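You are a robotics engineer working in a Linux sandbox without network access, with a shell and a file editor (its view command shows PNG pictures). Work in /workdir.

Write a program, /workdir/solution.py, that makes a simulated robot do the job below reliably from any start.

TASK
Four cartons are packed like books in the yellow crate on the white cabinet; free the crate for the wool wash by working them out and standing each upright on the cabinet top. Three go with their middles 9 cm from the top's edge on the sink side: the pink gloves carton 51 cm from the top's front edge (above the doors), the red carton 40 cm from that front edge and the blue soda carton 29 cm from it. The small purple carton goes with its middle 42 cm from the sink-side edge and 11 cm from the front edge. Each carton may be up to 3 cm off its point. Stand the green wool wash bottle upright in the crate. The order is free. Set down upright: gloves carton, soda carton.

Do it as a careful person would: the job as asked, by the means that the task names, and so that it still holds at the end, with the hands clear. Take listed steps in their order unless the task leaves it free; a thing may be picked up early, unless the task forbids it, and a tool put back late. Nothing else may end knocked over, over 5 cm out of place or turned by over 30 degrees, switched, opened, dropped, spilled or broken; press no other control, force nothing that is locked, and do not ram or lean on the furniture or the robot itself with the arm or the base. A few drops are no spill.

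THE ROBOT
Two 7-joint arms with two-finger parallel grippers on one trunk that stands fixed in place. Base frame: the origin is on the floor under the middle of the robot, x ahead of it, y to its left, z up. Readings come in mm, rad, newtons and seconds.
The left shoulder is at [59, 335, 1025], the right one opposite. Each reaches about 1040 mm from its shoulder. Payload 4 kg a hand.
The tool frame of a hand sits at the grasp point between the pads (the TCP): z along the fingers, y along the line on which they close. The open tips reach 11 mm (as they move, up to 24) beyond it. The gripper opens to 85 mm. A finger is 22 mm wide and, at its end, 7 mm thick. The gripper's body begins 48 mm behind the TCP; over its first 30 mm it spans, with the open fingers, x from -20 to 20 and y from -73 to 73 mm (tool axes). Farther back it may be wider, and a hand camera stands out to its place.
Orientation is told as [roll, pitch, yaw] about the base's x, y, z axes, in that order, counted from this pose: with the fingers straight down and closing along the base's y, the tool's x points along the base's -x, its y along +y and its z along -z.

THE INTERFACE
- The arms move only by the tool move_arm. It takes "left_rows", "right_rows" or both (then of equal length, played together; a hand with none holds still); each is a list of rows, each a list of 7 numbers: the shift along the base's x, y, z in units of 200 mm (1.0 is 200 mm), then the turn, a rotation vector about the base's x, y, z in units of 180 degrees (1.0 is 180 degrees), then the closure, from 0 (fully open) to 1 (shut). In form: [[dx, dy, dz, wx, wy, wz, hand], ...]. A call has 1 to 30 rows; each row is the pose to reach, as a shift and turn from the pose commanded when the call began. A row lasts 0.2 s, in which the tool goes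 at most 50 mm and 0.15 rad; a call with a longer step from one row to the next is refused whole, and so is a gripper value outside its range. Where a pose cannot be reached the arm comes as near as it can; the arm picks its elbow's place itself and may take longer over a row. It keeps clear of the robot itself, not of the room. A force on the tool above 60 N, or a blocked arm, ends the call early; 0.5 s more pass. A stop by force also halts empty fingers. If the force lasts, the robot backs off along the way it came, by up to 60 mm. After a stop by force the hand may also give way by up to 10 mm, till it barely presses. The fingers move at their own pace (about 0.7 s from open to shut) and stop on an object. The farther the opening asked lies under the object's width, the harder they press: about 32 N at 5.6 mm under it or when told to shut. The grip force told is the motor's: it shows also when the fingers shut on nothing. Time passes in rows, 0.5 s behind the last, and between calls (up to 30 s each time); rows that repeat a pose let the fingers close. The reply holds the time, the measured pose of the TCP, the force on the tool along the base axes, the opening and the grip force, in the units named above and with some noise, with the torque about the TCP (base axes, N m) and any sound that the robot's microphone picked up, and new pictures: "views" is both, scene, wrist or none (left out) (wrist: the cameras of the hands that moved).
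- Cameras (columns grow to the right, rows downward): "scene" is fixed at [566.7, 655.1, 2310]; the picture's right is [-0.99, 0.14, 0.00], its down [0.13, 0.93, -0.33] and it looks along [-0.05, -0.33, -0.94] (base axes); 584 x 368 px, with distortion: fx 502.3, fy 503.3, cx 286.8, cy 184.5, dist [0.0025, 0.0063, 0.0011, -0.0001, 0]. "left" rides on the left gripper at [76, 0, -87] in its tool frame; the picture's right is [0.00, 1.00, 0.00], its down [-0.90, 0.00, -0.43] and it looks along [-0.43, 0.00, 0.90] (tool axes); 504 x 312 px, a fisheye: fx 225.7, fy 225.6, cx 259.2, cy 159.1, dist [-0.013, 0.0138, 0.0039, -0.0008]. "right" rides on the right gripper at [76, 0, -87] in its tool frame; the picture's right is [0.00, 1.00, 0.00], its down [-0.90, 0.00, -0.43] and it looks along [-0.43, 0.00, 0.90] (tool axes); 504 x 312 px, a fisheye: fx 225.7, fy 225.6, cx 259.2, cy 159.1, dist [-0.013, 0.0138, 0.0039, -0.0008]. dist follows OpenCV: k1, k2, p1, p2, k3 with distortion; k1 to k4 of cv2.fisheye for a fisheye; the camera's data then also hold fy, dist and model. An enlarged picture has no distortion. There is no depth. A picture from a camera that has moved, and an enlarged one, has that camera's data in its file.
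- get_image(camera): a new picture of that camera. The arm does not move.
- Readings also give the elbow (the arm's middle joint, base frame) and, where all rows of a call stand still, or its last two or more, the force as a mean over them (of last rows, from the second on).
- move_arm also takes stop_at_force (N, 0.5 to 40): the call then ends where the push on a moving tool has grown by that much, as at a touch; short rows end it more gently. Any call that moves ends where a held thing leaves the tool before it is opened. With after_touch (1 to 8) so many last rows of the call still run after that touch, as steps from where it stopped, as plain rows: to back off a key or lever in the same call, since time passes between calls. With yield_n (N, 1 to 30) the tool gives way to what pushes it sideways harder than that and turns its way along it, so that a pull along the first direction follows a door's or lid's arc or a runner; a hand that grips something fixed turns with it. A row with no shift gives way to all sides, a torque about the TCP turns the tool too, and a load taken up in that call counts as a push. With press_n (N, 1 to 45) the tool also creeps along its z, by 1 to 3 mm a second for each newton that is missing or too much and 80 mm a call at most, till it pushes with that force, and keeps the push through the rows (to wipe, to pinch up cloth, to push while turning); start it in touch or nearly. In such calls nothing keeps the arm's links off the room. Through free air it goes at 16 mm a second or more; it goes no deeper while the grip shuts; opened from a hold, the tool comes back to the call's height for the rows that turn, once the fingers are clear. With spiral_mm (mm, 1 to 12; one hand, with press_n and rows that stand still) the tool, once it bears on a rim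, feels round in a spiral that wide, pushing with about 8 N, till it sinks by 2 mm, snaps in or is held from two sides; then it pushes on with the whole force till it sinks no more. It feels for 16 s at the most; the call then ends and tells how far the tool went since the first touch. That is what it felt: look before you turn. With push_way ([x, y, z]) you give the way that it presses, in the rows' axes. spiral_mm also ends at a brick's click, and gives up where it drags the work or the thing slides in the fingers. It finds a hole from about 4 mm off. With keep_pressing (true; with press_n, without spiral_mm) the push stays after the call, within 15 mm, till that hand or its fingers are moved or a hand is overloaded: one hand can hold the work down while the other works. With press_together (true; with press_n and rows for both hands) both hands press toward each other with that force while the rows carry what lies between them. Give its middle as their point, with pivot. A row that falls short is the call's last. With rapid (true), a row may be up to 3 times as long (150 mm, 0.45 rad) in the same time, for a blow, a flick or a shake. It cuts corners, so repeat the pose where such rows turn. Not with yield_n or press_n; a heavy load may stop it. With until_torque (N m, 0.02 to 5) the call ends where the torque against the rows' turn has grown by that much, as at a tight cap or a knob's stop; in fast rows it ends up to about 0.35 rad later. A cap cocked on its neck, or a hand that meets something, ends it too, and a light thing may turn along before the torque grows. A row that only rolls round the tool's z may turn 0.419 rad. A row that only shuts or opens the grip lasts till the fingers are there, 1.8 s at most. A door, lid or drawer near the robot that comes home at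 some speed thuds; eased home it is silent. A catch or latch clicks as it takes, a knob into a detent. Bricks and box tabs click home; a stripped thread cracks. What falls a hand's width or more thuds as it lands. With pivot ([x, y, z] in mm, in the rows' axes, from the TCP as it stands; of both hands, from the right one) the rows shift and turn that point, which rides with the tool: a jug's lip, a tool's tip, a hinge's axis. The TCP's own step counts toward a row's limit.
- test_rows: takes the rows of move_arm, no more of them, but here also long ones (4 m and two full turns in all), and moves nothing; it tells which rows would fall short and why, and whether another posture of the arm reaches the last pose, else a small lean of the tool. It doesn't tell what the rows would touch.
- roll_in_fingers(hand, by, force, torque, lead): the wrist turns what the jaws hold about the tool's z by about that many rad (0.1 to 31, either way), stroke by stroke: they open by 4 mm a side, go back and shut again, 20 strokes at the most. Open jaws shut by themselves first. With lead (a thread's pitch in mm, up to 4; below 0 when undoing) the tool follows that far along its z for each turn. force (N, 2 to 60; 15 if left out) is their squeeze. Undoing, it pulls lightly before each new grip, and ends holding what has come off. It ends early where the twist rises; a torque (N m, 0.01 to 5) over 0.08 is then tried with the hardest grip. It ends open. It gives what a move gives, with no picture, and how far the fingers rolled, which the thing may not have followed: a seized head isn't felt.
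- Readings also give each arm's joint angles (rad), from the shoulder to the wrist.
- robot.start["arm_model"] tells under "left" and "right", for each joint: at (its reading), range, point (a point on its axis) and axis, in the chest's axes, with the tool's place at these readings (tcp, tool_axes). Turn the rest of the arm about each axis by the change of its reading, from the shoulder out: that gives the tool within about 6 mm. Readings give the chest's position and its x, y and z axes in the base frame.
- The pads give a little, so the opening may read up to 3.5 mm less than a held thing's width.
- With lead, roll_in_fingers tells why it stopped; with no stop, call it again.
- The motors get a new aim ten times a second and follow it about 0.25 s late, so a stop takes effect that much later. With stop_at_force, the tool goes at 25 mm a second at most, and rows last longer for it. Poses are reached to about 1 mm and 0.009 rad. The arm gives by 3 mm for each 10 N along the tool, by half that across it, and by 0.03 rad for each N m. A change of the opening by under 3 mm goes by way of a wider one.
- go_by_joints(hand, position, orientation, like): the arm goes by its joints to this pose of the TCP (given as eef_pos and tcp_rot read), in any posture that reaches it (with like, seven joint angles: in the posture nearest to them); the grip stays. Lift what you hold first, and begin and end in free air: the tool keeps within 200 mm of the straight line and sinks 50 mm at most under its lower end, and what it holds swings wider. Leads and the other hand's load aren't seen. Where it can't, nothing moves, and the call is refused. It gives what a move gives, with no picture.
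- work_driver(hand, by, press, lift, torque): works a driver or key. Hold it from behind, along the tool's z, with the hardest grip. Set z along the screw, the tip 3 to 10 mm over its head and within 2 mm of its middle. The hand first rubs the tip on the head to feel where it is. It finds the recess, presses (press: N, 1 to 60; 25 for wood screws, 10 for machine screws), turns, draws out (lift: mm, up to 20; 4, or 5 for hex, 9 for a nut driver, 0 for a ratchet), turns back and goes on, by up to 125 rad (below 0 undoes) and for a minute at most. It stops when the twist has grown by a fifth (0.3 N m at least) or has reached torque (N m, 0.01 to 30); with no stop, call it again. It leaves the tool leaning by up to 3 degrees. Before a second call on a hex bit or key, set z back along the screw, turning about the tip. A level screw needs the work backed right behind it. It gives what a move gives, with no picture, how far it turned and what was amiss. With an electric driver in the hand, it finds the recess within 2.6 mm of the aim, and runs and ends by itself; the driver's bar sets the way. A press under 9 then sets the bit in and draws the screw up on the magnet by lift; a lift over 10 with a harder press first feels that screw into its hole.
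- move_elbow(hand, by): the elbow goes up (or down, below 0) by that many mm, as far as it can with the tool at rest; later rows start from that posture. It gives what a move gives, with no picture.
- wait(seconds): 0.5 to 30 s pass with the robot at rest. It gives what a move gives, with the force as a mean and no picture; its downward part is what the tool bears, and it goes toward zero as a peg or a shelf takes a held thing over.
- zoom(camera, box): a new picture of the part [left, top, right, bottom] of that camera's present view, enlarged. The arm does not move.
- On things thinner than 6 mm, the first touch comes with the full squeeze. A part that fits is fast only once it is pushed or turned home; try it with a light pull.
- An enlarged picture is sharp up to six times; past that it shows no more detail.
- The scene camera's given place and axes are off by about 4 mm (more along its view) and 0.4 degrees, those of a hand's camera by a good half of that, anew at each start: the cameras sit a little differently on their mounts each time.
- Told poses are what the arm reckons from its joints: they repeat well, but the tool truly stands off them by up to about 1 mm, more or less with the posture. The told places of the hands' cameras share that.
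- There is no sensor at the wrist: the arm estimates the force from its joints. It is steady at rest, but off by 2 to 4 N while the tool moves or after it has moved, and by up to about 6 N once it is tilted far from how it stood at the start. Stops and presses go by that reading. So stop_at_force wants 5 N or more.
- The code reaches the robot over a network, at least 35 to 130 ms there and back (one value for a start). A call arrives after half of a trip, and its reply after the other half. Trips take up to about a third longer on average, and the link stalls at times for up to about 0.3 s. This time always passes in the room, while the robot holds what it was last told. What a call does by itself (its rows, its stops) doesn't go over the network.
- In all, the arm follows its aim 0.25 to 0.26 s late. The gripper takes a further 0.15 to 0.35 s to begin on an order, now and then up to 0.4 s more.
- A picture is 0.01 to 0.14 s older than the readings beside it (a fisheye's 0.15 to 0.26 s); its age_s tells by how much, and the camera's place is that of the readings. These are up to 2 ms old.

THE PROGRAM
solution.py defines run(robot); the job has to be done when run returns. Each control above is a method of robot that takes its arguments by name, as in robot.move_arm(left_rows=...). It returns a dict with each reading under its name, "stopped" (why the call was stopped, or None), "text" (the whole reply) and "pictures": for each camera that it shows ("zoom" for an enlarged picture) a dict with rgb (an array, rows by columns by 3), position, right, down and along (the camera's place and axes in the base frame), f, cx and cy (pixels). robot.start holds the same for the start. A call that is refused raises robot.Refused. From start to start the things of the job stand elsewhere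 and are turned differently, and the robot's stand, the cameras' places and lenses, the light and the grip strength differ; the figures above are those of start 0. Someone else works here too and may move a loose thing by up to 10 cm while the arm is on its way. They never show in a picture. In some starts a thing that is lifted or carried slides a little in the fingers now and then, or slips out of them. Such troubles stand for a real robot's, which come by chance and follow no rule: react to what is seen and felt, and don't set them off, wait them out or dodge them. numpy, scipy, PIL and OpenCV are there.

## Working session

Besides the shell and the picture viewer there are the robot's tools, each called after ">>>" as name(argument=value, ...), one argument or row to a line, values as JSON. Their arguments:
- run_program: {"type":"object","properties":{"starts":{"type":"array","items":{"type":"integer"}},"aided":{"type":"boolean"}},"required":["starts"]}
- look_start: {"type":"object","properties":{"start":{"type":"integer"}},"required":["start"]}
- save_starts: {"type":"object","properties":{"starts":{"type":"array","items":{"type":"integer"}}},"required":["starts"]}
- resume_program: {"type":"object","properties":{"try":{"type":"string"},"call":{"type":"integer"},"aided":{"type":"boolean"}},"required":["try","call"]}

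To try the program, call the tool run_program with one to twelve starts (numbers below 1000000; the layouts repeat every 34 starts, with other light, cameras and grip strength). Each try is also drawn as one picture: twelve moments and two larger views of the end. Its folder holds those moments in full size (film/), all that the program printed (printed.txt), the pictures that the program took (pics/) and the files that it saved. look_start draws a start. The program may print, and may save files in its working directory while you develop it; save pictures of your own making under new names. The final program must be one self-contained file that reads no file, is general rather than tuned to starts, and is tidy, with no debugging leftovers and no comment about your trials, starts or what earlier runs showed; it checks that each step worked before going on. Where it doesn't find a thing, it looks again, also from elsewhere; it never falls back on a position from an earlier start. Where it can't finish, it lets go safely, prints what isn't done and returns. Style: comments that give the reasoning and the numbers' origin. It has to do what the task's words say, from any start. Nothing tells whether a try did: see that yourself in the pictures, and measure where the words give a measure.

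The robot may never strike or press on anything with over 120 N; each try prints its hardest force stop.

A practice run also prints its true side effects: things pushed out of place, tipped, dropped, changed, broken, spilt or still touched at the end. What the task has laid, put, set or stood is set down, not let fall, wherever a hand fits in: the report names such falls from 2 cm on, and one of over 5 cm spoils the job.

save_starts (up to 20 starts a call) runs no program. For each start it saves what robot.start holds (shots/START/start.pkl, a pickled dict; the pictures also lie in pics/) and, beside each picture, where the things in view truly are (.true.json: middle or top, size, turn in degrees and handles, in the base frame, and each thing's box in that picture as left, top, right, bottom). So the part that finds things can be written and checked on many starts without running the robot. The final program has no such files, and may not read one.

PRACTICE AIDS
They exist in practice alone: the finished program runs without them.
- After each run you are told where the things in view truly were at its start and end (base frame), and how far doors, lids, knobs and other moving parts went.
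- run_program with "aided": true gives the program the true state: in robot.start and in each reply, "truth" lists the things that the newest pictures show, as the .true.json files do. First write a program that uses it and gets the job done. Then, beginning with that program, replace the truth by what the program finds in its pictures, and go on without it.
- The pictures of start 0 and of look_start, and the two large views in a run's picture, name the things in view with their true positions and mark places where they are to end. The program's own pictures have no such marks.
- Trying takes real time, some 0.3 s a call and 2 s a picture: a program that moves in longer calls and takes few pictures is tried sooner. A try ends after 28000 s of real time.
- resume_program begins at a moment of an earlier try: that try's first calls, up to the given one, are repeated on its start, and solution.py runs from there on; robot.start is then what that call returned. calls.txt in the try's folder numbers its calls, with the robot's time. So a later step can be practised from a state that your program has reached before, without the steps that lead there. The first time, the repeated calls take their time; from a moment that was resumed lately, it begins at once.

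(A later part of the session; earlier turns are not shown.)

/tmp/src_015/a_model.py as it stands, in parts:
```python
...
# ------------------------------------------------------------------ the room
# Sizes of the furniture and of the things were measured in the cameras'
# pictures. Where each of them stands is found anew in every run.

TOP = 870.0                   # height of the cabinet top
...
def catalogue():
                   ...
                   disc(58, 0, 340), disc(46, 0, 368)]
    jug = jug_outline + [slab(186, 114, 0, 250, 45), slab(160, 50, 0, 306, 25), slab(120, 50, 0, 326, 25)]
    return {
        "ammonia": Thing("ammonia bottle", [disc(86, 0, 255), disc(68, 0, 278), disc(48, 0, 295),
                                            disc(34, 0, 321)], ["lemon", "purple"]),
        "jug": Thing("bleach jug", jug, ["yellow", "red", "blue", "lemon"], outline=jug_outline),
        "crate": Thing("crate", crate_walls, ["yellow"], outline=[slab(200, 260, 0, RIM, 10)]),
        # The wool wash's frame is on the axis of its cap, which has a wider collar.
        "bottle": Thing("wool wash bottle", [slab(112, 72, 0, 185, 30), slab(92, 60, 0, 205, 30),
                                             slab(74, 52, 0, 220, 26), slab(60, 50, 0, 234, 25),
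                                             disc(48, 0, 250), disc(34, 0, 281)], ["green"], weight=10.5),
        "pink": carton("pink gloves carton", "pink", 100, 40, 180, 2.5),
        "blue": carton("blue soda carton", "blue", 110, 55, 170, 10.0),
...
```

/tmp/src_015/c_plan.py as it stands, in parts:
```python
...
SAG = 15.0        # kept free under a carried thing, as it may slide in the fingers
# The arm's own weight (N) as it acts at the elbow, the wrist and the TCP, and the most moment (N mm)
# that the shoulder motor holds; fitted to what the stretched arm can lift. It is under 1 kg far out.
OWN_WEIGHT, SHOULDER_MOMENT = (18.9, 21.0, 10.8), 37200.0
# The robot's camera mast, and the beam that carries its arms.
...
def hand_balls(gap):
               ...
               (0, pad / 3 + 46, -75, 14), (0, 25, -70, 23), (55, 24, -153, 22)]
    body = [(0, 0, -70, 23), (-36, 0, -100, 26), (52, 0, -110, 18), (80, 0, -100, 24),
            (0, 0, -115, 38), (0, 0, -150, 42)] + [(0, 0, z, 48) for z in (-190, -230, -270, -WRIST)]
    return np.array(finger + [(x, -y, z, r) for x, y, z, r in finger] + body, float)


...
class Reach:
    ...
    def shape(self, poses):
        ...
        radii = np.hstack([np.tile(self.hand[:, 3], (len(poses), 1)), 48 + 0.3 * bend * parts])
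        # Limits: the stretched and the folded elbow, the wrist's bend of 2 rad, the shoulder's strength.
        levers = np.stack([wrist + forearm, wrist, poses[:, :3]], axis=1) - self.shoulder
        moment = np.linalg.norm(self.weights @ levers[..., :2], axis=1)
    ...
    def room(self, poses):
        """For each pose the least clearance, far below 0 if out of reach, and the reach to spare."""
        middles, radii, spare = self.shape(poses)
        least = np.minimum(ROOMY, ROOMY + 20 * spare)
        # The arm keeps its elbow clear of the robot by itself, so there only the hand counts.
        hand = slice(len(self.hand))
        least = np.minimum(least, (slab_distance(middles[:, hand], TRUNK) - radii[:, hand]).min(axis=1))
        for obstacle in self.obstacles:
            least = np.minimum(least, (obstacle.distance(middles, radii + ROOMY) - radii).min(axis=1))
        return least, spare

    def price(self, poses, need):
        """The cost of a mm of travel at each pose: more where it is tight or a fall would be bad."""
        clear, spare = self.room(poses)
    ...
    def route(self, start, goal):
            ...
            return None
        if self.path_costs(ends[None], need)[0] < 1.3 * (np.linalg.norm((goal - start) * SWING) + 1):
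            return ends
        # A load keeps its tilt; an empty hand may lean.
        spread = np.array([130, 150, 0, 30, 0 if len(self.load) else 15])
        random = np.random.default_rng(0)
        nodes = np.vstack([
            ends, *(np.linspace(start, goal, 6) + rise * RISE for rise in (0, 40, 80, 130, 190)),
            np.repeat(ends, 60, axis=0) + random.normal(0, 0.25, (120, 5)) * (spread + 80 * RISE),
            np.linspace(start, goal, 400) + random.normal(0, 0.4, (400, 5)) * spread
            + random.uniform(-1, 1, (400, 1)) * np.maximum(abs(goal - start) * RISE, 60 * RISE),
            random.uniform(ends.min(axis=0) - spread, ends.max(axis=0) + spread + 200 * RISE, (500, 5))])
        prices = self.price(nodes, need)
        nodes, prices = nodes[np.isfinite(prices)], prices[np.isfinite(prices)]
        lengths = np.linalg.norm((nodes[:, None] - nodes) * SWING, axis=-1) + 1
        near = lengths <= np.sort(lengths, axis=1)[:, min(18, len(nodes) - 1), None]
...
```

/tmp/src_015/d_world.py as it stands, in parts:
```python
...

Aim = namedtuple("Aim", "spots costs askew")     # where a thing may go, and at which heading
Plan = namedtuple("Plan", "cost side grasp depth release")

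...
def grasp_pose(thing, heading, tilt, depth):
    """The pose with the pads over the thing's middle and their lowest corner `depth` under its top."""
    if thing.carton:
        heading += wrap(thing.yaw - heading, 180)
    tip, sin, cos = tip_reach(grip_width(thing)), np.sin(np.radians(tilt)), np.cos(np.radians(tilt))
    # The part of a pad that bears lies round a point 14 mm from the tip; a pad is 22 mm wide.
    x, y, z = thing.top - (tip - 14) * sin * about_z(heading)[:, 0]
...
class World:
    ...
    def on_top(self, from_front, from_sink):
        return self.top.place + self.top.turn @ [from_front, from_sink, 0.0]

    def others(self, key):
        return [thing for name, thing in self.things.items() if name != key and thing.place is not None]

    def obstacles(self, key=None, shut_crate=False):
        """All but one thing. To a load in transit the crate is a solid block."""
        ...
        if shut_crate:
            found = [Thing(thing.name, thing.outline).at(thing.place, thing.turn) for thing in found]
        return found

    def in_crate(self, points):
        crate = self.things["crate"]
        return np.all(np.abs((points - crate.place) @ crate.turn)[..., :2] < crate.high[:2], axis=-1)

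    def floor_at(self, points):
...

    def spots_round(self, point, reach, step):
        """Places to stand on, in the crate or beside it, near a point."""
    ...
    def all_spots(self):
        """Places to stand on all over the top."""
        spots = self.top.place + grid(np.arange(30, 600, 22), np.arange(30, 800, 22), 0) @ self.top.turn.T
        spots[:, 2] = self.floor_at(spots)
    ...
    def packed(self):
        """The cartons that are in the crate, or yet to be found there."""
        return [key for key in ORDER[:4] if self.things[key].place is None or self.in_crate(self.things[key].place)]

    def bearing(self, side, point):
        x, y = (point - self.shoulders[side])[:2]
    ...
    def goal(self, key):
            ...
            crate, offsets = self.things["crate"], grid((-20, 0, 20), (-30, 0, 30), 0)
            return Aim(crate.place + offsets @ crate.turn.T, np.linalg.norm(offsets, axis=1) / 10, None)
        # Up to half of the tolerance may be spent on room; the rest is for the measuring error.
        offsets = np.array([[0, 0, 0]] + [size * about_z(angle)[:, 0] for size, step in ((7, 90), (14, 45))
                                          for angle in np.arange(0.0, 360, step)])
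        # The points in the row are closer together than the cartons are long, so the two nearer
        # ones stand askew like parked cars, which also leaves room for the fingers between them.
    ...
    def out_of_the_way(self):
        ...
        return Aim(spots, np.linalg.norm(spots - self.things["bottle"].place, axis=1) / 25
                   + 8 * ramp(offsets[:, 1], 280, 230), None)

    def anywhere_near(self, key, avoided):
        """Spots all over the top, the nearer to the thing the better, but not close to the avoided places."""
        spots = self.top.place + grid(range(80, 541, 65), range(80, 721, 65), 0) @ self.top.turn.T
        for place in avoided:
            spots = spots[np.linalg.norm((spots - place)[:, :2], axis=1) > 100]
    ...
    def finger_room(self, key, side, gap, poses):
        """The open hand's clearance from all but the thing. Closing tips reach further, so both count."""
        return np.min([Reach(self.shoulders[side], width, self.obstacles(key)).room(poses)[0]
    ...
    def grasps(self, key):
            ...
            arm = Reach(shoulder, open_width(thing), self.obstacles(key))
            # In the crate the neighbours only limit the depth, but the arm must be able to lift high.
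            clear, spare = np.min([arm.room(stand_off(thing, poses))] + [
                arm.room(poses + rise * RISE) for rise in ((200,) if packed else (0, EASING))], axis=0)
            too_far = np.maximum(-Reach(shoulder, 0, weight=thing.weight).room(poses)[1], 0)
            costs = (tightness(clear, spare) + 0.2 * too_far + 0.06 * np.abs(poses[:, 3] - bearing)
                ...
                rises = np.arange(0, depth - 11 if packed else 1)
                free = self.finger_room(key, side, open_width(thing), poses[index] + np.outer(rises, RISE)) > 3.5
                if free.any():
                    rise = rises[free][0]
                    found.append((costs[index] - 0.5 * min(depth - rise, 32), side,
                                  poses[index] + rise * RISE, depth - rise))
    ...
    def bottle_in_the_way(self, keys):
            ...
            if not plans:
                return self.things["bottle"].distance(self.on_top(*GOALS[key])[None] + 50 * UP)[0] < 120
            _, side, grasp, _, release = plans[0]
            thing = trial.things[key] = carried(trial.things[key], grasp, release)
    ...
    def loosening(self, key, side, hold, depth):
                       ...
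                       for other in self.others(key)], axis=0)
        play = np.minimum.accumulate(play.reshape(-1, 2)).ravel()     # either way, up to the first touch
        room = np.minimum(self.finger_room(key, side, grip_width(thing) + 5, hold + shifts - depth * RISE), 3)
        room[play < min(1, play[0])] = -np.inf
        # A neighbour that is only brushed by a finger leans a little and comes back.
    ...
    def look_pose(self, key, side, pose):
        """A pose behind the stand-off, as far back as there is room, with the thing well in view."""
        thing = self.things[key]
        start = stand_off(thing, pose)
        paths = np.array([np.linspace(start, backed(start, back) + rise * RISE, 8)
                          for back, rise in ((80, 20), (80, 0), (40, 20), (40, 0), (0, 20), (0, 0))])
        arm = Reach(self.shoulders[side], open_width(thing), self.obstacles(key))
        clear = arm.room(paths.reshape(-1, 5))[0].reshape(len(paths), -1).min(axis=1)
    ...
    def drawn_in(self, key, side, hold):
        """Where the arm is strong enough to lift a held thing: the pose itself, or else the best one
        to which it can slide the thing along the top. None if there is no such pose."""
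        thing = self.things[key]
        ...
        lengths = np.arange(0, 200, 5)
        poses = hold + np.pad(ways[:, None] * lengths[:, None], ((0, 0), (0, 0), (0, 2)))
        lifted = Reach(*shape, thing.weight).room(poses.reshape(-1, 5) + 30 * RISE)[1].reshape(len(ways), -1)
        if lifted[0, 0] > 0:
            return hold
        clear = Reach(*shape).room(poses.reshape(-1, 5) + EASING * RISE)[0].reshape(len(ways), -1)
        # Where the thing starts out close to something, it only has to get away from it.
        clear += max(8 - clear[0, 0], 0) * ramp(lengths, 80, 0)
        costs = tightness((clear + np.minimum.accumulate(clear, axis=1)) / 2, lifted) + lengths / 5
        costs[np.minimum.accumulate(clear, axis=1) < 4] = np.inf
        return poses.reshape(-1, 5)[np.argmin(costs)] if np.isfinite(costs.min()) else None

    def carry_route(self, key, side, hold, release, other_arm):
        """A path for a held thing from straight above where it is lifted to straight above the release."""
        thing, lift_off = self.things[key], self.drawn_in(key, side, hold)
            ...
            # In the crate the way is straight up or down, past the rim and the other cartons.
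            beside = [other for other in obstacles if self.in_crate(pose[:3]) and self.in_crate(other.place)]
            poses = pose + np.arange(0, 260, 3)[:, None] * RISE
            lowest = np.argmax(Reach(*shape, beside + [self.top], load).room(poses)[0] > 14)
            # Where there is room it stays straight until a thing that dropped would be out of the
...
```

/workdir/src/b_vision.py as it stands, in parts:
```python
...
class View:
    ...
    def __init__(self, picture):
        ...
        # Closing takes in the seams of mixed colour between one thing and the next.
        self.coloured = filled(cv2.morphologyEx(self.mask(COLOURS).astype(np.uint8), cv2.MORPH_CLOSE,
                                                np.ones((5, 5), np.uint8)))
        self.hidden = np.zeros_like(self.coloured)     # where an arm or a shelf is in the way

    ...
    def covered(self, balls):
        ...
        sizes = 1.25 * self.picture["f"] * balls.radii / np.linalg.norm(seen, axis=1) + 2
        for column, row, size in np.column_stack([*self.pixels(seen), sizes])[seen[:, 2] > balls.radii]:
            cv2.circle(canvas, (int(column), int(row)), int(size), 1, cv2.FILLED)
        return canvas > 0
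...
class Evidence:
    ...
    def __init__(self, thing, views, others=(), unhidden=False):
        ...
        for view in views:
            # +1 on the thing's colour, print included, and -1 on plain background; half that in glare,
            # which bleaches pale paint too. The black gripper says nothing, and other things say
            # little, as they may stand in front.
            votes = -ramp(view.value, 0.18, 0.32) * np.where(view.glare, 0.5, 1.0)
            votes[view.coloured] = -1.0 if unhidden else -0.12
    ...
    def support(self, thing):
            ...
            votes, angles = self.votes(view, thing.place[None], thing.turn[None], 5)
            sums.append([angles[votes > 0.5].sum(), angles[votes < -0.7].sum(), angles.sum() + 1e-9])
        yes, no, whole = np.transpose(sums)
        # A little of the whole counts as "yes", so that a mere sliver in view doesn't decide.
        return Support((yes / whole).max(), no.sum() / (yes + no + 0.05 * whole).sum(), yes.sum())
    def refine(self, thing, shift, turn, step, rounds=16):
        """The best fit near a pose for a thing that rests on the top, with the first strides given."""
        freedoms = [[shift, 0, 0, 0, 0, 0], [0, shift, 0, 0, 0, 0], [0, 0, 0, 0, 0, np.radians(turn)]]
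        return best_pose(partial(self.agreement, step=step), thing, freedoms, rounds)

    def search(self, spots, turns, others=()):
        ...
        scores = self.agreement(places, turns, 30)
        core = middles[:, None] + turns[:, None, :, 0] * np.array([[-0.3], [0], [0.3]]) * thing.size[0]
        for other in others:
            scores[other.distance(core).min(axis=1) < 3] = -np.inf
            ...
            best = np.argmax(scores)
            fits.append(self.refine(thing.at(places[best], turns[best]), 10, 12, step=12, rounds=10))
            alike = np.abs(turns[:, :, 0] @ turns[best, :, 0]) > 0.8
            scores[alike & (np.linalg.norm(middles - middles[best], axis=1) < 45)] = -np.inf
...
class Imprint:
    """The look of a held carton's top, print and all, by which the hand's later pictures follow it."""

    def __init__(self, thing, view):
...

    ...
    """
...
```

```bash
cd /workdir && cp -r src /tmp/src_pre_tidy && cat > /tmp/tidy1.py <<'E'
def sub(f,*pairs):
    t=open('src/'+f).read()
    for a,b in zip(pairs[::2],pairs[1::2]):
        assert t.count(a)==1,(f,a,t.count(a)); t=t.replace(a,b)
    open('src/'+f,'w').write(t)
sub('a_model.py',
'''# Sizes of the furniture and of the things were measured in the cameras'
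# pictures. Where each of them stands is found anew in every run.
''','''# The sizes and weights are those of the furniture and the things themselves.
# Where each of them stands is found anew in every run.
''',
'''    jug = jug_outline + [slab(186, 114, 0, 250, 45), slab(160, 50, 0, 306, 25), slab(120, 50, 0, 326, 25)]
''','''    jug = jug_outline + [slab(186, 114, 0, 250, 45), slab(160, 50, 0, 306, 25),
                         slab(120, 50, 0, 326, 25)]
    ammonia = [disc(86, 0, 255), disc(68, 0, 278), disc(48, 0, 295), disc(34, 0, 321)]
    # The wool wash's frame is on the axis of its cap, which has a wider collar.
    wool_wash = [slab(112, 72, 0, 185, 30), slab(92, 60, 0, 205, 30), slab(74, 52, 0, 220, 26),
                 slab(60, 50, 0, 234, 25), disc(48, 0, 250), disc(34, 0, 281)]
''',
'''Thing("ammonia bottle", [disc(86, 0, 255), disc(68, 0, 278), disc(48, 0, 295),
                                            disc(34, 0, 321)], ["lemon", "purple"]),''','''Thing("ammonia bottle", ammonia, ["lemon", "purple"]),''',
'''        # The wool wash's frame is on the axis of its cap, which has a wider collar.
        "bottle": Thing("wool wash bottle", [slab(112, 72, 0, 185, 30), slab(92, 60, 0, 205, 30),
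                                             slab(74, 52, 0, 220, 26), slab(60, 50, 0, 234, 25),
                                             disc(48, 0, 250), disc(34, 0, 281)], ["green"], weight=10.5),
''','''        "bottle": Thing("wool wash bottle", wool_wash, ["green"], weight=10.5),
''')
sub('b_vision.py',
'''        self.coloured = filled(cv2.morphologyEx(self.mask(COLOURS).astype(np.uint8), cv2.MORPH_CLOSE,
                                                np.ones((5, 5), np.uint8)))
''','''        self.coloured = filled(cv2.morphologyEx(self.mask(COLOURS).astype(np.uint8),
                                                cv2.MORPH_CLOSE, np.ones((5, 5), np.uint8)))
''',
'''        for column, row, size in np.column_stack([*self.pixels(seen), sizes])[seen[:, 2] > balls.radii]:
''','''        circles = np.column_stack([*self.pixels(seen), sizes])
        for column, row, size in circles[seen[:, 2] > balls.radii]:
''',
'''            # +1 on the thing's colour, print included, and -1 on plain background; half that in glare,
            # which bleaches pale paint too. The black gripper says nothing, and other things say
            # little, as they may stand in front.
''','''            # +1 on the thing's colour, print included, and -1 on plain background; half that in
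            # glare, which bleaches pale paint too. The black gripper says nothing, and other things
            # say little, as they may stand in front.
''',
'''            sums.append([angles[votes > 0.5].sum(), angles[votes < -0.7].sum(), angles.sum() + 1e-9])
        yes, no, whole = np.transpose(sums)
''','''            sums.append([angles[votes > 0.5].sum(), angles[votes < -0.7].sum(), angles.sum()])
        yes, no, whole = np.transpose(sums) + [[0], [0], [1e-9]]
''',
'''        """The best fit near a pose for a thing that rests on the top, with the first strides given."""
        freedoms = [[shift, 0, 0, 0, 0, 0], [0, shift, 0, 0, 0, 0], [0, 0, 0, 0, 0, np.radians(turn)]]
''','''        """The best fit near a pose for a thing that rests on the top, given the first strides."""
        freedoms = np.diag([shift, shift, 0, 0, 0, np.radians(turn)])[[0, 1, 5]]
''',
'''        core = middles[:, None] + turns[:, None, :, 0] * np.array([[-0.3], [0], [0.3]]) * thing.size[0]
''','''        core = middles[:, None] + turns[:, None, :, 0] * thing.size[0] * [[-0.3], [0], [0.3]]
''',
'''            fits.append(self.refine(thing.at(places[best], turns[best]), 10, 12, step=12, rounds=10))
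''','''            rough = thing.at(places[best], turns[best])
            fits.append(self.refine(rough, 10, 12, step=12, rounds=10))
''',
'''    """The look of a held carton's top, print and all, by which the hand's later pictures follow it."""''',
'''    """The look of a held carton's top, print and all, by which later pictures follow it."""''',
'''        facing = (sight * normals).sum(axis=1) / np.linalg.norm(sight, axis=1) / np.linalg.norm(normals, axis=1)
''','''        facing = (sight * normals).sum(axis=1) / np.linalg.norm([sight, normals], axis=2).prod(axis=0)
'''.replace("        facing = (sight * normals).sum(axis=1) / np.linalg.norm([sight, normals], axis=2).prod(axis=0)\n",
"        facing = ((sight * normals).sum(axis=1)\n                  / (np.linalg.norm(sight, axis=1) * np.linalg.norm(normals, axis=1)))\n"),
'''        """The carton's pose in this view. It may have sunk between the pads and swung about them."""''',
'''        """The carton's pose in this view. It may have sunk and swung between the pads."""''',
'''            change = self.sample(tints, view, places, turns) - self.looks
            change -= np.median(change, axis=1, keepdims=True)          # the light's colour may differ
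            return -np.minimum(np.abs(change).sum(axis=2), 0.15).mean(axis=1)     # fingers hide some
''','''            # The light's colour may differ, and the fingers may hide some of the points.
            change = self.sample(tints, view, places, turns) - self.looks
            change -= np.median(change, axis=1, keepdims=True)
            return -np.minimum(np.abs(change).sum(axis=2), 0.15).mean(axis=1)
''',
'''    looks = cv2.remap(np.dstack([np.log(view.value + 0.1), view.saturation]), *where, cv2.INTER_LINEAR,
                      borderMode=cv2.BORDER_REPLICATE)
''','''    looks = cv2.remap(np.dstack([np.log(view.value + 0.1), view.saturation]), *where,
                      cv2.INTER_LINEAR, borderMode=cv2.BORDER_REPLICATE)
''',
'''    where the pictures turn darker outward along its front, sink-side and far edges. The doors' upper
    edge is asked for as well, or it might be taken for the front edge.
''','''    where the pictures turn darker outward along its front, sink-side and far edges. The doors'
    upper edge is asked for as well, or it might be taken for the front edge.
''',
'''    edges = sum(np.array([edge_map(view, plane, 0, 1)[0], edge_map(view, plane + DOOR_EDGE, 0, 1)[1],
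                          edge_map(view, plane, 1, 1)[0], edge_map(view, plane, 1, -1)[0]])
                for view in views)
''','''    edges = sum(np.array([edge_map(view, plane, 0, 1)[0],
                          edge_map(view, plane + DOOR_EDGE, 0, 1)[1],
                          edge_map(view, plane, 1, 1)[0],
                          edge_map(view, plane, 1, -1)[0]]) for view in views)
''',
'''            best = score[corner], offsets[corner], yaw, min(front[corner] / width, sink[corner] / depth)
''','''            shown = min(front[corner] / width, sink[corner] / depth)
            best = score[corner], offsets[corner], yaw, shown
''')
sub('c_plan.py',
'''# The arm's own weight (N) as it acts at the elbow, the wrist and the TCP, and the most moment (N mm)
# that the shoulder motor holds; fitted to what the stretched arm can lift. It is under 1 kg far out.
''','''# The arm's own weight (N) as it acts at the elbow, the wrist and the TCP, and the most moment
# (N mm) that the shoulder motor holds. At full stretch that leaves under 1 kg for a load.
''',
'''    body = [(0, 0, -70, 23), (-36, 0, -100, 26), (52, 0, -110, 18), (80, 0, -100, 24),
            (0, 0, -115, 38), (0, 0, -150, 42)] + [(0, 0, z, 48) for z in (-190, -230, -270, -WRIST)]
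''','''    body = [(0, 0, -70, 23), (-36, 0, -100, 26), (52, 0, -110, 18), (80, 0, -100, 24),
            (0, 0, -115, 38), (0, 0, -150, 42)]
    body += [(0, 0, z, 48) for z in (-190, -230, -270, -WRIST)]
''',
'''        # Limits: the stretched and the folded elbow, the wrist's bend of 2 rad, the shoulder's strength.
''','''        # Limits: the elbow stretched or folded, the wrist's 2 rad of bend, the shoulder's strength.
''',
'''        """For each pose the least clearance, far below 0 if out of reach, and the reach to spare."""
        middles, radii, spare = self.shape(poses)
        least = np.minimum(ROOMY, ROOMY + 20 * spare)
        # The arm keeps its elbow clear of the robot by itself, so there only the hand counts.
        hand = slice(len(self.hand))
        least = np.minimum(least, (slab_distance(middles[:, hand], TRUNK) - radii[:, hand]).min(axis=1))
        for obstacle in self.obstacles:
            least = np.minimum(least, (obstacle.distance(middles, radii + ROOMY) - radii).min(axis=1))
        return least, spare
''','''        """For each pose the least clearance (far below 0 if out of reach), and the spare reach."""
        middles, radii, spare = self.shape(poses)
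        gaps = [obstacle.distance(middles, radii + ROOMY) - radii for obstacle in self.obstacles]
        # The arm keeps its elbow clear of the robot by itself, so there only the hand counts.
        gaps.append(slab_distance(middles[:, :len(self.hand)], TRUNK) - self.hand[:, 3])
        least = np.min([gap.min(axis=1) for gap in gaps], axis=0)
        return np.minimum(least, ROOMY + 20 * np.minimum(spare, 0)), spare
''',
'''        """The cost of a mm of travel at each pose: more where it is tight or a fall would be bad."""''',
'''        """The cost of a mm of travel at each pose: more where it is tight or a fall is bad."""''',
'''        if self.path_costs(ends[None], need)[0] < 1.3 * (np.linalg.norm((goal - start) * SWING) + 1):
''','''        straight = np.linalg.norm((goal - start) * SWING) + 1
        if self.path_costs(ends[None], need)[0] < 1.3 * straight:
''',
'''        random = np.random.default_rng(0)
        nodes = np.vstack([
            ends, *(np.linspace(start, goal, 6) + rise * RISE for rise in (0, 40, 80, 130, 190)),
            np.repeat(ends, 60, axis=0) + random.normal(0, 0.25, (120, 5)) * (spread + 80 * RISE),
            np.linspace(start, goal, 400) + random.normal(0, 0.4, (400, 5)) * spread
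            + random.uniform(-1, 1, (400, 1)) * np.maximum(abs(goal - start) * RISE, 60 * RISE),
            random.uniform(ends.min(axis=0) - spread, ends.max(axis=0) + spread + 200 * RISE, (500, 5))])
''','''        random = np.random.default_rng(0)
        low, high = ends.min(axis=0) - spread, ends.max(axis=0) + spread + 200 * RISE
        # The poses lie above the straight line, round both ends, along the line, and all about.
        nodes = np.vstack([
            ends, *(np.linspace(start, goal, 6) + rise * RISE for rise in (0, 40, 80, 130, 190)),
            np.repeat(ends, 60, axis=0) + random.normal(0, 0.25, (120, 5)) * (spread + 80 * RISE),
            np.linspace(start, goal, 400) + random.normal(0, 0.4, (400, 5)) * spread
            + random.uniform(-1, 1, (400, 1)) * np.maximum(abs(goal - start) * RISE, 60 * RISE),
            random.uniform(low, high, (500, 5))])
''')
sub('d_world.py',
'''    """The pose with the pads over the thing's middle and their lowest corner `depth` under its top."""
    if thing.carton:
        heading += wrap(thing.yaw - heading, 180)
    tip, sin, cos = tip_reach(grip_width(thing)), np.sin(np.radians(tilt)), np.cos(np.radians(tilt))
''','''    """The pose with the pads at the thing's middle, their lowest corner `depth` under its top."""
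    if thing.carton:
        heading += wrap(thing.yaw - heading, 180)
    tip, sin, cos = tip_reach(grip_width(thing)), np.sin(np.radians(tilt)), np.cos(np.radians(tilt))
''',
'''        return [thing for name, thing in self.things.items() if name != key and thing.place is not None]
''','''        return [thing for name, thing in self.things.items()
                if name != key and thing.place is not None]
''',
'''            found = [Thing(thing.name, thing.outline).at(thing.place, thing.turn) for thing in found]
''','''            found = [Thing(each.name, each.outline).at(each.place, each.turn) for each in found]
''',
'''        return np.all(np.abs((points - crate.place) @ crate.turn)[..., :2] < crate.high[:2], axis=-1)
''','''        local = (points - crate.place) @ crate.turn
        return np.all(np.abs(local[..., :2]) < crate.high[:2], axis=-1)
''',
'''        return self.top.place + self.top.turn @ [from_front, from_sink, 0.0]
''','''        return self.top.place + self.top.turn @ [from_front, from_sink, 0.0]

    def grid_on_top(self, from_front, from_sink):
        return self.top.place + grid(from_front, from_sink, 0) @ self.top.turn.T
''',
'''self.top.place + grid(np.arange(30, 600, 22), np.arange(30, 800, 22), 0) @ self.top.turn.T''','''self.grid_on_top(range(30, 600, 22), range(30, 800, 22))''',
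'''        return [key for key in ORDER[:4] if self.things[key].place is None or self.in_crate(self.things[key].place)]
''','''        return [key for key in ORDER[:4]
                if self.things[key].place is None or self.in_crate(self.things[key].place)]
''',
'''            return Aim(crate.place + offsets @ crate.turn.T, np.linalg.norm(offsets, axis=1) / 10, None)
''','''            return Aim(crate.place + offsets @ crate.turn.T, np.linalg.norm(offsets, axis=1) / 10)
''',
'''Aim = namedtuple("Aim", "spots costs askew")     # where a thing may go, and at which heading
''','''# Where a thing may go, the cost of each spot, and the heading that it should have there, if any.
Aim = namedtuple("Aim", "spots costs askew", defaults=[None])
''',
'''        offsets = np.array([[0, 0, 0]] + [size * about_z(angle)[:, 0] for size, step in ((7, 90), (14, 45))
                                          for angle in np.arange(0.0, 360, step)])
''','''        offsets = np.vstack([[0, 0, 0], 7 * about_z(np.arange(0, 360, 90))[:, :, 0],
                             14 * about_z(np.arange(0, 360, 45))[:, :, 0]])
''',
'''8 * ramp(offsets[:, 1], 280, 230), None)''','''8 * ramp(offsets[:, 1], 280, 230))''',
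'''        """Spots all over the top, the nearer to the thing the better, but not close to the avoided places."""
        spots = self.top.place + grid(range(80, 541, 65), range(80, 721, 65), 0) @ self.top.turn.T
''','''        """Spots all over the top, the nearer to the thing the better, but not the avoided ones."""
        spots = self.grid_on_top(range(80, 541, 65), range(80, 721, 65))
''',
'''axis=1) / 10, None)''','''axis=1) / 10)''',
'''        """The open hand's clearance from all but the thing. Closing tips reach further, so both count."""''',
'''        """The hand's clearance from all but the thing, open and closed: closing tips go deeper."""''',
'''            # In the crate the neighbours only limit the depth, but the arm must be able to lift high.
            clear, spare = np.min([arm.room(stand_off(thing, poses))] + [
                arm.room(poses + rise * RISE) for rise in ((200,) if packed else (0, EASING))], axis=0)
''','''            # In the crate the neighbours only limit the depth, but the arm must be able to go high.
            lifted = [poses + rise * RISE for rise in ((200,) if packed else (0, EASING))]
            clear, spare = np.min([arm.room(each) for each in (stand_off(thing, poses), *lifted)], 0)
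'''.replace("clear, spare = np.min([arm.room(each) for each in (stand_off(thing, poses), *lifted)], 0)","clear, spare = np.min([*map(arm.room, (stand_off(thing, poses), *lifted))], axis=0)"),
'''                free = self.finger_room(key, side, open_width(thing), poses[index] + np.outer(rises, RISE)) > 3.5
                if free.any():
                    rise = rises[free][0]
''','''                column = poses[index] + np.outer(rises, RISE)
                free = self.finger_room(key, side, open_width(thing), column) > 3.5
                if free.any():
                    rise = rises[free][0]
''',
'''                return self.things["bottle"].distance(self.on_top(*GOALS[key])[None] + 50 * UP)[0] < 120
''','''                point = self.on_top(*GOALS[key]) + 50 * UP
                return self.things["bottle"].distance(point[None])[0] < 120
''',
'''        play = np.minimum.accumulate(play.reshape(-1, 2)).ravel()     # either way, up to the first touch
        room = np.minimum(self.finger_room(key, side, grip_width(thing) + 5, hold + shifts - depth * RISE), 3)
''','''        play = np.minimum.accumulate(play.reshape(-1, 2)).ravel()     # each way, up to a touch
        deeper = hold + shifts - depth * RISE
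        room = np.minimum(self.finger_room(key, side, grip_width(thing) + 5, deeper), 3)
''',
'''        """A pose behind the stand-off, as far back as there is room, with the thing well in view."""''',
'''        """A pose as far behind the stand-off as there is room, with the thing well in view."""''',
'''        paths = np.array([np.linspace(start, backed(start, back) + rise * RISE, 8)
                          for back, rise in ((80, 20), (80, 0), (40, 20), (40, 0), (0, 20), (0, 0))])
''','''        paths = np.array([np.linspace(start, backed(start, back) + rise * RISE, 8)
                          for back in (80, 40, 0) for rise in (20, 0)])
''',
'''        """Where the arm is strong enough to lift a held thing: the pose itself, or else the best one
        to which it can slide the thing along the top. None if there is no such pose."""''',
'''        """Where the arm is strong enough to lift a held thing: the pose itself, or else the best
        one to which it can slide the thing along the top. None if there is no such pose."""''',
'''        poses = hold + np.pad(ways[:, None] * lengths[:, None], ((0, 0), (0, 0), (0, 2)))
        lifted = Reach(*shape, thing.weight).room(poses.reshape(-1, 5) + 30 * RISE)[1].reshape(len(ways), -1)
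''','''        poses = hold + np.pad((ways[:, None] * lengths[:, None]).reshape(-1, 3), ((0, 0), (0, 2)))
        lifted = Reach(*shape, thing.weight).room(poses + 30 * RISE)[1].reshape(len(ways), -1)
''',
'''room(poses.reshape(-1, 5) + EASING * RISE)''','''room(poses + EASING * RISE)''',
'''        costs = tightness((clear + np.minimum.accumulate(clear, axis=1)) / 2, lifted) + lengths / 5
        costs[np.minimum.accumulate(clear, axis=1) < 4] = np.inf
        return poses.reshape(-1, 5)[np.argmin(costs)] if''','''        on_the_way = np.minimum.accumulate(clear, axis=1)
        costs = tightness((clear + on_the_way) / 2, lifted) + lengths / 5
        costs[on_the_way < 4] = np.inf
        return poses[np.argmin(costs)] if''',
'''        """A path for a held thing from straight above where it is lifted to straight above the release."""''',
'''        """A path for a held thing, from above where it is lifted to above the release."""''',
'''            beside = [other for other in obstacles if self.in_crate(pose[:3]) and self.in_crate(other.place)]
''','''            beside = [other for other in obstacles
                      if self.in_crate(pose[:3]) and self.in_crate(other.place)]
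''')
sub('e_arm.py',
'''    """A pose for each row on the way through the corners, with half strides round each and below a height."""''',
'''    """The rows' poses on a way through corners, at half stride round each and below a height."""''',
'''        return {f"{self.side}_rows": np.column_stack([shifts / 200, turns / np.pi, closure]).tolist()}
''','''        rows = np.column_stack([shifts / 200, turns / np.pi, closure])
        return {f"{self.side}_rows": rows.tolist()}
''',
'''        return "would fall short" not in self.robot.test_rows(**self.rows_to(np.array(corners[:30])))["text"]
''','''        reply = self.robot.test_rows(**self.rows_to(np.array(corners[:30])))
        return "would fall short" not in reply["text"]
''',
'''                # The stretched arm is so soft that it can be held up before the force has grown enough.
''','''                # The stretched arm is so soft that it can be held up before the force has grown.
''',
'''        return self.read("finger_gap") > grip_width(thing) - 3.5 and self.read("gripper_force") > 2.5
''','''        return (self.read("finger_gap") > grip_width(thing) - 3.5
                and self.read("gripper_force") > 2.5)
''',
'''        """Goes by the joints, which is for high poses only. Unlike rows, it ends in a known posture."""''',
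'''        """Goes by the joints, for high poses only. Unlike rows, this ends in a known posture."""''',
'''                hand=self.side, position=pose[:3].tolist(), orientation=orientation.tolist(), like=posture))
''','''                hand=self.side, position=pose[:3].tolist(), orientation=orientation.tolist(),
                like=posture))
''')
E
python3 /tmp/tidy1.py && grep -n '.\{101,\}' src/[a-e]*.py
```

```text
(no output)
```

```bash
cd /workdir && cat > /tmp/tidy2.py <<'E'
exec(open('/tmp/tidy1.py').read().split("sub('a_model")[0])
sub('f_eyes.py',
'''        self.robot, self.arms, self.world, self.things = robot, arms, world, world.things

    def look(self, *cameras):
        views = [View(self.robot.get_image(camera=camera)["pictures"][camera]) for camera in cameras]
        for camera, view in zip(cameras, views):
            view.hide([arm.body() for arm in self.arms if arm.side != camera] + self.world.overhead())
        return views
''','''        self.robot, self.arms, self.world, self.things = robot, arms, world, world.things

    def look(self, *cameras):
        views = [View(self.robot.get_image(camera=name)["pictures"][name]) for name in cameras]
        for name, view in zip(cameras, views):
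            view.hide([arm.body() for arm in self.arms if arm.side != name] + self.world.overhead())
        return views
''',
'''        # In glare the jug looks as pale as the ammonia, so each is sought again with the other known.
        if not all(self.search(key, views, within_reach) for key in ("jug", "ammonia", "jug", "crate")):
            return False
''','''        # In glare the jug looks as pale as the ammonia, so each is sought with the other known.
        for key in ("jug", "ammonia", "jug", "crate"):
            if not self.search(key, views, within_reach):
                return False
''',
'''        """Finds these cartons anywhere in the crate. Returns whether all were; else nothing changes."""
        crate, before = self.things["crate"], dict(self.things)
        inside = crate.place + grid(np.arange(-60, 61, 15), np.arange(-110, 111, 10), FLOOR) @ crate.turn.T
''','''        """Finds these cartons in the crate. Returns whether all were; if not, nothing changes."""
        crate, before = self.things["crate"], dict(self.things)
        inside = crate.place + grid(range(-60, 61, 15), range(-110, 111, 10), FLOOR) @ crate.turn.T
''',
'''        """Measures a thing from close by; if it isn't there, searches as far as it may have been moved."""
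        for attempt in range(2):
            thing = self.things[key]
''','''        """Measures a thing from close by. If it isn't there, it is sought within 15 cm."""
        for attempt in range(2):
            thing = self.things[key]
''',
'''            if attempt or not self.search(key, views, self.world.spots_round(thing.place, 150, 15)):
''','''            if attempt or not self.search(key, views, self.world.spots_round(thing.place, 150, 15)):
''',
'''        White labels look like background too, so a new place only counts if it explains more colour.
''','''        White labels look like background too, so a new place must explain clearly more colour.
''',
'''            if old.denied < 0.2 or not self.search(key, views, self.world.spots_round(thing.place, 120, 20)):
                continue
            fit = self.things[key]
            if evidence.support(fit).area < 1.25 * old.area or np.linalg.norm(fit.place - thing.place) < 25:
                self.things[key] = thing
''','''            spots = self.world.spots_round(thing.place, 120, 20)
            if old.denied < 0.2 or not self.search(key, views, spots):
                continue
            fit = self.things[key]
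            shift = np.linalg.norm(fit.place - thing.place)
            if shift < 25 or evidence.support(fit).area < 1.25 * old.area:
                self.things[key] = thing
''',
'''            elif key == "crate":
''','''            elif key == "crate":     # the cartons in it have gone along
''')
sub('g_grip.py',
'''        """Takes the thing through the poses. Returns whether a touch that was felt for ended the move."""''',
'''        """Takes the thing through the poses. Returns whether a touch it felt for ended the move."""''',
'''        """Carries the thing along a route. If it slips out from under 100 mm it can still land upright,
        but only if it isn't moving fast; so the pace is halved there."""''',
'''        """Carries the thing along a route. If it slips out from under 100 mm it can still land
        upright, but only if it isn't moving fast; so the pace is halved there."""''',
'''            if self.carry([self.arm.pose - way * RISE], FEELING, stop_at_force=force) and self.height < 5:
                return
''','''            touched = self.carry([self.arm.pose - way * RISE], FEELING, stop_at_force=force)
            if touched and self.height < 5:
                return
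''',
'''        """After trouble: stands the thing straight down if it is low, else on the nearest free spot.
        If no spot will do, it is at least lowered onto what is under it."""''',
'''        """After trouble: stands the thing straight down if it is low, else on the nearest free
        spot. If no spot will do, it is at least lowered onto what is under it."""''')
sub('h_job.py',
'''        route = self.world.free_route(arm.side, arm.asked, arm.pose, pose, self.other(arm).body())
''','''        route = self.world.free_route(arm.side, arm.asked, arm.pose, pose, self.other(arm).body())
''',
'''        """Goes to a high pose by the joints, after first rising clear of the things on a planned path."""''',
'''        """Goes to a high pose by the joints, after rising clear of the things on a planned path."""''',
'''            for arm, pose in sorted(zip(self.arms.values(), poses), key=lambda pair: -abs(pair[1][1])):
                arm.swing_to(pose, DRAWN_BACK)
''','''            moves = sorted(zip(self.arms.values(), poses), key=lambda move: -abs(move[1][1]))
            for arm, pose in moves:
                arm.swing_to(pose, DRAWN_BACK)
''',
'''    def make_ready(self, arm):''','''    def park_both(self):
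        """The hand that is further in draws back first."""
        for arm in sorted(self.arms.values(), key=lambda arm: -arm.pose[0]):
            self.park(arm)

    def make_ready(self, arm):''',
'''on the way."""
        for arm in sorted(self.arms.values(), key=lambda arm: -arm.pose[0]):
            self.park(arm)
''','''on the way."""
        self.park_both()
''',
'''once more."""
        for arm in sorted(self.arms.values(), key=lambda arm: -arm.pose[0]):
            self.park(arm)
''','''once more."""
        self.park_both()
''',
'''        """The best plan whose paths are clear and within the joints' ranges, and the way to its look pose."""
        def cost(plan):
            """A plan like one that has been tried before counts as worse."""
            return plan.cost + sum(3 * ramp(np.abs(plan.grasp - old.grasp)[3:].sum(), 15, 0)
                                   for name, old in self.tried if name == key and old.side == plan.side)
''','''        """The best plan with clear paths that the joints allow, and the way to its look pose."""
        def cost(plan):
            """A plan like one that has been tried before counts as worse."""
            return plan.cost + sum(3 * ramp(np.abs(plan.grasp - old.grasp)[3:].sum(), 15, 0)
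                                   for old in self.tried[key] if old.side == plan.side)
''',
'''        self.tried = []        # the name and plan of each attempt so far
''','''        self.tried = {key: [] for key in ORDER}     # the plans of the attempts so far
''',
'''self.tried.append((key, plan))''','''self.tried[key].append(plan)''',
'''            way_in = self.world.free_route(arm.side, open_width(thing), arm.pose,
                                           self.world.look_pose(key, arm.side, plan.grasp), body)
            if way_in is not None and arm.can_follow([*way_in[1:], plan.grasp, *carry, plan.release]):
                return plan, way_in[1:]
''','''            look_pose = self.world.look_pose(key, arm.side, plan.grasp)
            way_in = self.world.free_route(arm.side, open_width(thing), arm.pose, look_pose, body)
            if way_in is None:
                continue
            if arm.can_follow([*way_in[1:], plan.grasp, *carry, plan.release]):
                return plan, way_in[1:]
''',
'''        """Brings an open hand to the stand-off, looking on the way. Returns the arm and its plan."""''',
'''        """Brings an open hand to the stand-off, looking on the way. Returns the arm and plan."""''',
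'''        """Goes in at this heading and tilt, feeling for anything in the way, and closes the fingers."""''',
'''        """Goes in at this heading and tilt, feeling for anything in the way, and takes hold."""''',
'''        for force in (8, 12):      # the force reading drifts by some newtons, so one stop may be false
''','''        for force in (8, 12):      # the force reading drifts by some newtons: one stop may be false
''',
'''        turn = about_z(thing.yaw + wrap(arm.pose[3] - thing.yaw, 180)) if thing.carton else thing.turn
        self.things[key] = thing.at(thing.place + across * (across @ (arm.pose[:3] - thing.top)), turn)
''','''        shift = across * (across @ (arm.pose[:3] - thing.top))
        twist = wrap(arm.pose[3] - thing.yaw, 180) if thing.carton else 0.0
        self.things[key] = thing.at(thing.place + shift, about_z(thing.yaw + twist))
''',
'''        """Eases a carton that is held by its very top away from its neighbour, so that the fingers can
        go that much deeper, and opens them slimly. Returns whether that was possible."""''',
'''        """Eases a carton that is held by its very top away from its neighbour, so that the fingers
        can go that much deeper, and opens them slimly. Returns whether that was possible."""''',
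'''        """Lifts the thing, carries it over the aim, makes sure that all is as planned, and lowers it."""''',
'''        """Lifts the thing, carries it over the aim, checks that all is as planned and lowers it."""''',
'''        """The things that are not known to be in place. 8 mm are kept back for the measuring error."""
        def done(key):
            thing = self.things[key]
            if thing.place is None:
                return False
            return self.world.miss(key) < GOAL_TOLERANCE - 8 if thing.carton else self.world.in_crate(thing.place)
        return [key for key in ORDER if not done(key)]
''','''        return [key for key in ORDER if not self.world.in_place(key)]
''')
sub('d_world.py',
'''    def spots_round(self''','''    def in_place(self, key):
        """Whether a thing is known to be where the task wants it. 8 mm are kept back for errors."""
        thing = self.things[key]
        if thing.place is None:
            return False
        return self.miss(key) < GOAL_TOLERANCE - 8 if thing.carton else self.in_crate(thing.place)

    def spots_round(self''')
E
python3 /tmp/tidy2.py; grep -n '.\{101,\}' src/*.py; sed -n '/---- the whole/,$p' src/h_job.py
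```

```text
    # ---- the whole

    def undone(self):
        return [key for key in ORDER if not self.world.in_place(key)]

    def stand_back(self):
        """Takes both hands clear and looks over the cabinet once more."""
        self.park_both()
        self.eyes.notice_moves(self.eyes.look("left", "right", "scene"))

    def work(self):
        self.survey()
        tries = Counter()

        def open_steps():
            return [key for key in self.undone() if tries[key] < MOST_TRIES]

        while open_steps():
            key, row = open_steps()[0], [key for key in open_steps() if key in ORDER[:3]]
            aim = partial(self.world.goal, key)
            if tries["bottle"] < MOST_TRIES / 2 and self.world.bottle_in_the_way(row):
                key, aim = "bottle", self.world.out_of_the_way
            tries[key] += 1
            try:
                self.move(key, aim)
            except Stuck as trouble:
                print(f"Trouble: {trouble}.")
                if isinstance(trouble, Unsure):
                    self.find_again(key)
                if key in self.world.packed():
                    self.look_into_crate([])
            if not open_steps():
                self.stand_back()


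def run(robot):
    job = Job(robot)
    try:
        job.work()
    except (Stuck, robot.Refused) as trouble:
        print(f"Stopped: {trouble}.")
    left = [job.things[key].name for key in job.undone()]
    print(f"Not done: {', '.join(left)}." if left else
          "Done: the cartons stand at their points and the wool wash in the crate.")
```

```bash
cd /workdir && cat > t_gone.py <<'E'
from t_groups import *
rng=np.random.default_rng(0); A=[];B=[]
for g in groups('01[1-6]*',lambda g:'stand_back' in g[0]['tag']):
    W=g['W']; true=dict(W.things)
    for k,th in true.items(): W.things[k]=th.at(th.place+[*rng.normal(0,2,2)+[0,2],0],about_z(th.yaw+180*rng.integers(2)+rng.normal(0,12 if k in('bottle','jug') else 1.5)))
    for k in ORDER:
        s=Evidence(W.things[k],g['V'],W.others(k)).support(W.things[k]); A.append((round(s.denied,2),round(s.shown,2),k,g['s']))
print(len(A),'most denied',[(float(a),float(b),k,s) for a,b,k,s in sorted(A)[-8:]]); print('least shown',[(float(a),float(b),k,s) for a,b,k,s in sorted(A,key=lambda a:a[1])[:6]])
for s,k in((7,'pink'),(33,'bottle'),(28,'bottle')):
    G=list(groups('017_start%d'%s,lambda g:True)); g=G[-1]; W=g['W']; before=G[-2]['W'].things[k]; L=pickle.load(open(g['d']+'/log.pkl','rb'))
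    p={7:[745,-78],33:[693,-205],28:[718,-100]}[s]; W.things[k]=before.at([*p,TOP],before.turn)
    print(s,k,'toppled:',np.round(Evidence(W.things[k],g['V'],W.others(k)).support(W.things[k]),2),'search finds standing:',Eyes(None,g['arms'],W).search(k,g['V'],W.all_spots()),np.round(Evidence(W.things[k],g['V'],W.others(k)).support(W.things[k]),2))
E
python3 t_gone.py
```

```text
175 most denied [(0.38, 0.47, 'red', 70), (0.39, 0.55, 'red', 140), (0.39, 0.57, 'red', 155), (0.41, 0.43, 'red', 194), (0.41, 0.46, 'red', 32), (0.42, 0.5, 'red', 21), (0.43, 0.54, 'red', 137), (0.45, 0.48, 'red', 203)]
least shown [(0.41, 0.43, 'red', 194), (0.28, 0.44, 'pink', 63), (0.41, 0.46, 'red', 32), (0.38, 0.47, 'red', 70), (0.24, 0.47, 'red', 151), (0.23, 0.47, 'pink', 186)]
7 pink toppled: [0.19 0.87 0.  ] search finds standing: True [0.64 0.24 0.05]
33 bottle toppled: [0.14 0.81 0.02] search finds standing: False [0.14 0.81 0.02]
28 bottle toppled: [0.29 0.82 0.02] search finds standing: False [0.29 0.82 0.02]
```

```bash
cd /workdir && cat > /tmp/p.py <<'E'
exec(open('/tmp/tidy1.py').read().split("sub('a_model")[0])
sub('f_eyes.py',
'''    def notice_moves(self''','''    def gone(self, key, views):
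        """Whether mostly background shows in a thing's place. Its white print makes up under half."""
        thing = self.things[key]
        return Evidence(thing, views, self.world.others(key)).support(thing).denied > 0.65

    def fallen(self, key, views):
        """Whether a thing that was found standing fits better still as lying on its broad side."""
        thing = self.things[key]
        evidence = Evidence(thing, views, self.world.others(key))
        turns = about_z(np.arange(0, 360, 30)) @ Rotation.from_rotvec([np.pi / 2, 0, 0]).as_matrix()
        spots = self.world.spots_round(thing.place, 200, 25) + thing.size[1] / 2 * UP
        poses = evidence.search(spots, turns), thing
        lying, standing = (evidence.agreement(pose.place[None], pose.turn[None], 6) for pose in poses)
        return lying[0] > standing[0]

    def notice_moves(self'''.replace('''        """Whether mostly background shows in a thing's place. Its white print makes up under half."""''','''        """Whether a thing's place shows more background than its white print can account for."""''').replace('''        poses = evidence.search(spots, turns), thing
        lying, standing = (evidence.agreement(pose.place[None], pose.turn[None], 6) for pose in poses)
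''','''        lying, standing = (evidence.agreement(fit.place[None], fit.turn[None], 6)
                           for fit in (evidence.search(spots, turns), thing))
'''))
sub('h_job.py',
'''            if self.eyes.search(key, views, self.world.all_spots()):
                return
''','''            found = self.eyes.search(key, views, self.world.all_spots())
            if found and not self.eyes.fallen(key, views):
                return
''',
'''        self.eyes.notice_moves(self.eyes.look("left", "right", "scene"))
''','''        views = self.eyes.look("left", "right", "scene")
        self.eyes.notice_moves(views)
        for key in [key for key in ORDER if self.eyes.gone(key, views)]:
            self.find_again(key)
''')
E
python3 /tmp/p.py; grep -n '.\{101,\}' src/*.py; cat > t_fallen.py <<'E'
from t_groups import *
rng=np.random.default_rng(0); A=[]
def ratio(W,k,V):
    th=W.things[k]; E=Evidence(th,V,W.others(k)); turns=about_z(np.arange(0,360,30))@Rotation.from_rotvec([np.pi/2,0,0]).as_matrix()
    f=E.search(W.spots_round(th.place,200,25)+th.size[1]/2*UP,turns); a=[E.agreement(x.place[None],x.turn[None],6)[0] for x in(f,th)]; return a
if sys.argv[1]=='0':
  for s,k in((7,'pink'),(33,'bottle'),(28,'bottle')):
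    g=list(groups('017_start%d'%s,lambda g:True))[-1]; W=g['W']; E=Eyes(None,g['arms'],W)
    if E.search(k,g['V'],W.all_spots()): print(s,k,'fallen',E.fallen(k,g['V']),ratio(W,k,g['V']))
for g in groups('01[56]*' if sys.argv[1]=='1' else '01[12]*',lambda g:'stand_back' in g[0]['tag']):
    W=g['W']; E=Eyes(None,g['arms'],W); true=dict(W.things)
    for k in ORDER:
        ok=E.search(k,g['V'],W.all_spots()); e=np.linalg.norm((W.things[k].place-true[k].place)[:2])
        if not ok: print(g['s'],k,'not found')
        else:
            l,st=ratio(W,k,g['V'])
            if l>0.7*st or e>15: print(g['s'],k,'err %d lying %.4f standing %.4f'%(e,l,st),flush=True)
        W.things[k]=true[k]
E
export OMP_NUM_THREADS=1; (python3 t_fallen.py 0 > v/s0.txt 2>&1 & python3 t_fallen.py 1 > v/s1.txt 2>&1; wait); cat v/s0.txt v/s1.txt
```

```text
7 pink fallen True [np.float64(0.03545207460410893), np.float64(0.030388440121896565)]
11 red err 22 lying 0.0057 standing 0.0138
11 purple err 5 lying 0.0229 standing 0.0316
16 red err 22 lying 0.0013 standing 0.0096
32 red err 15 lying 0.0043 standing 0.0146
7 pink err 22 lying 0.0016 standing 0.0098
63 pink err 31 lying -0.0023 standing 0.0119
63 red err 44 lying 0.0059 standing 0.0157
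70 purple err 25 lying 0.0104 standing 0.0127
137 pink err 19 lying 0.0030 standing 0.0157
137 purple err 5 lying 0.0077 standing 0.0098
148 pink err 17 lying 0.0035 standing 0.0098
155 red not found
175 red err 20 lying 0.0045 standing 0.0175
186 pink err 22 lying 0.0026 standing 0.0062
186 red err 40 lying -0.0014 standing 0.0072
188 pink err 15 lying 0.0028 standing 0.0184
194 pink err 16 lying -0.0038 standing 0.0150
196 red err 18 lying 0.0017 standing 0.0122
198 purple err 34 lying 0.0066 standing 0.0095
200 pink err 15 lying 0.0051 standing 0.0186
203 pink err 23 lying 0.0061 standing 0.0118
203 red err 42 lying 0.0075 standing 0.0125
```

```bash
cd /workdir
./build.sh dev && OMP_NUM_THREADS=1 python3 t_fake.py "(0,6,10)" | cut -c1-130
```

```text
1691 solution.pyTraceback (most recent call last):
  File "/workdir/t_fake.py", line 67, in <module>
    for n in eval(sys.argv[1]): go(n)
                                ~~^^^
  File "/workdir/t_fake.py", line 62, in go
    try: J.work()
         ~~~~~~^^
  File "sol", line 1615, in work
  File "sol", line 1590, in stand_back
  File "sol", line 1203, in gone
  File "sol", line 375, in support
    return umr_maximum(a, axis, None, out, keepdims, initial, where)
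ValueError: zero-size array to reduction operation maximum which has no identity
```

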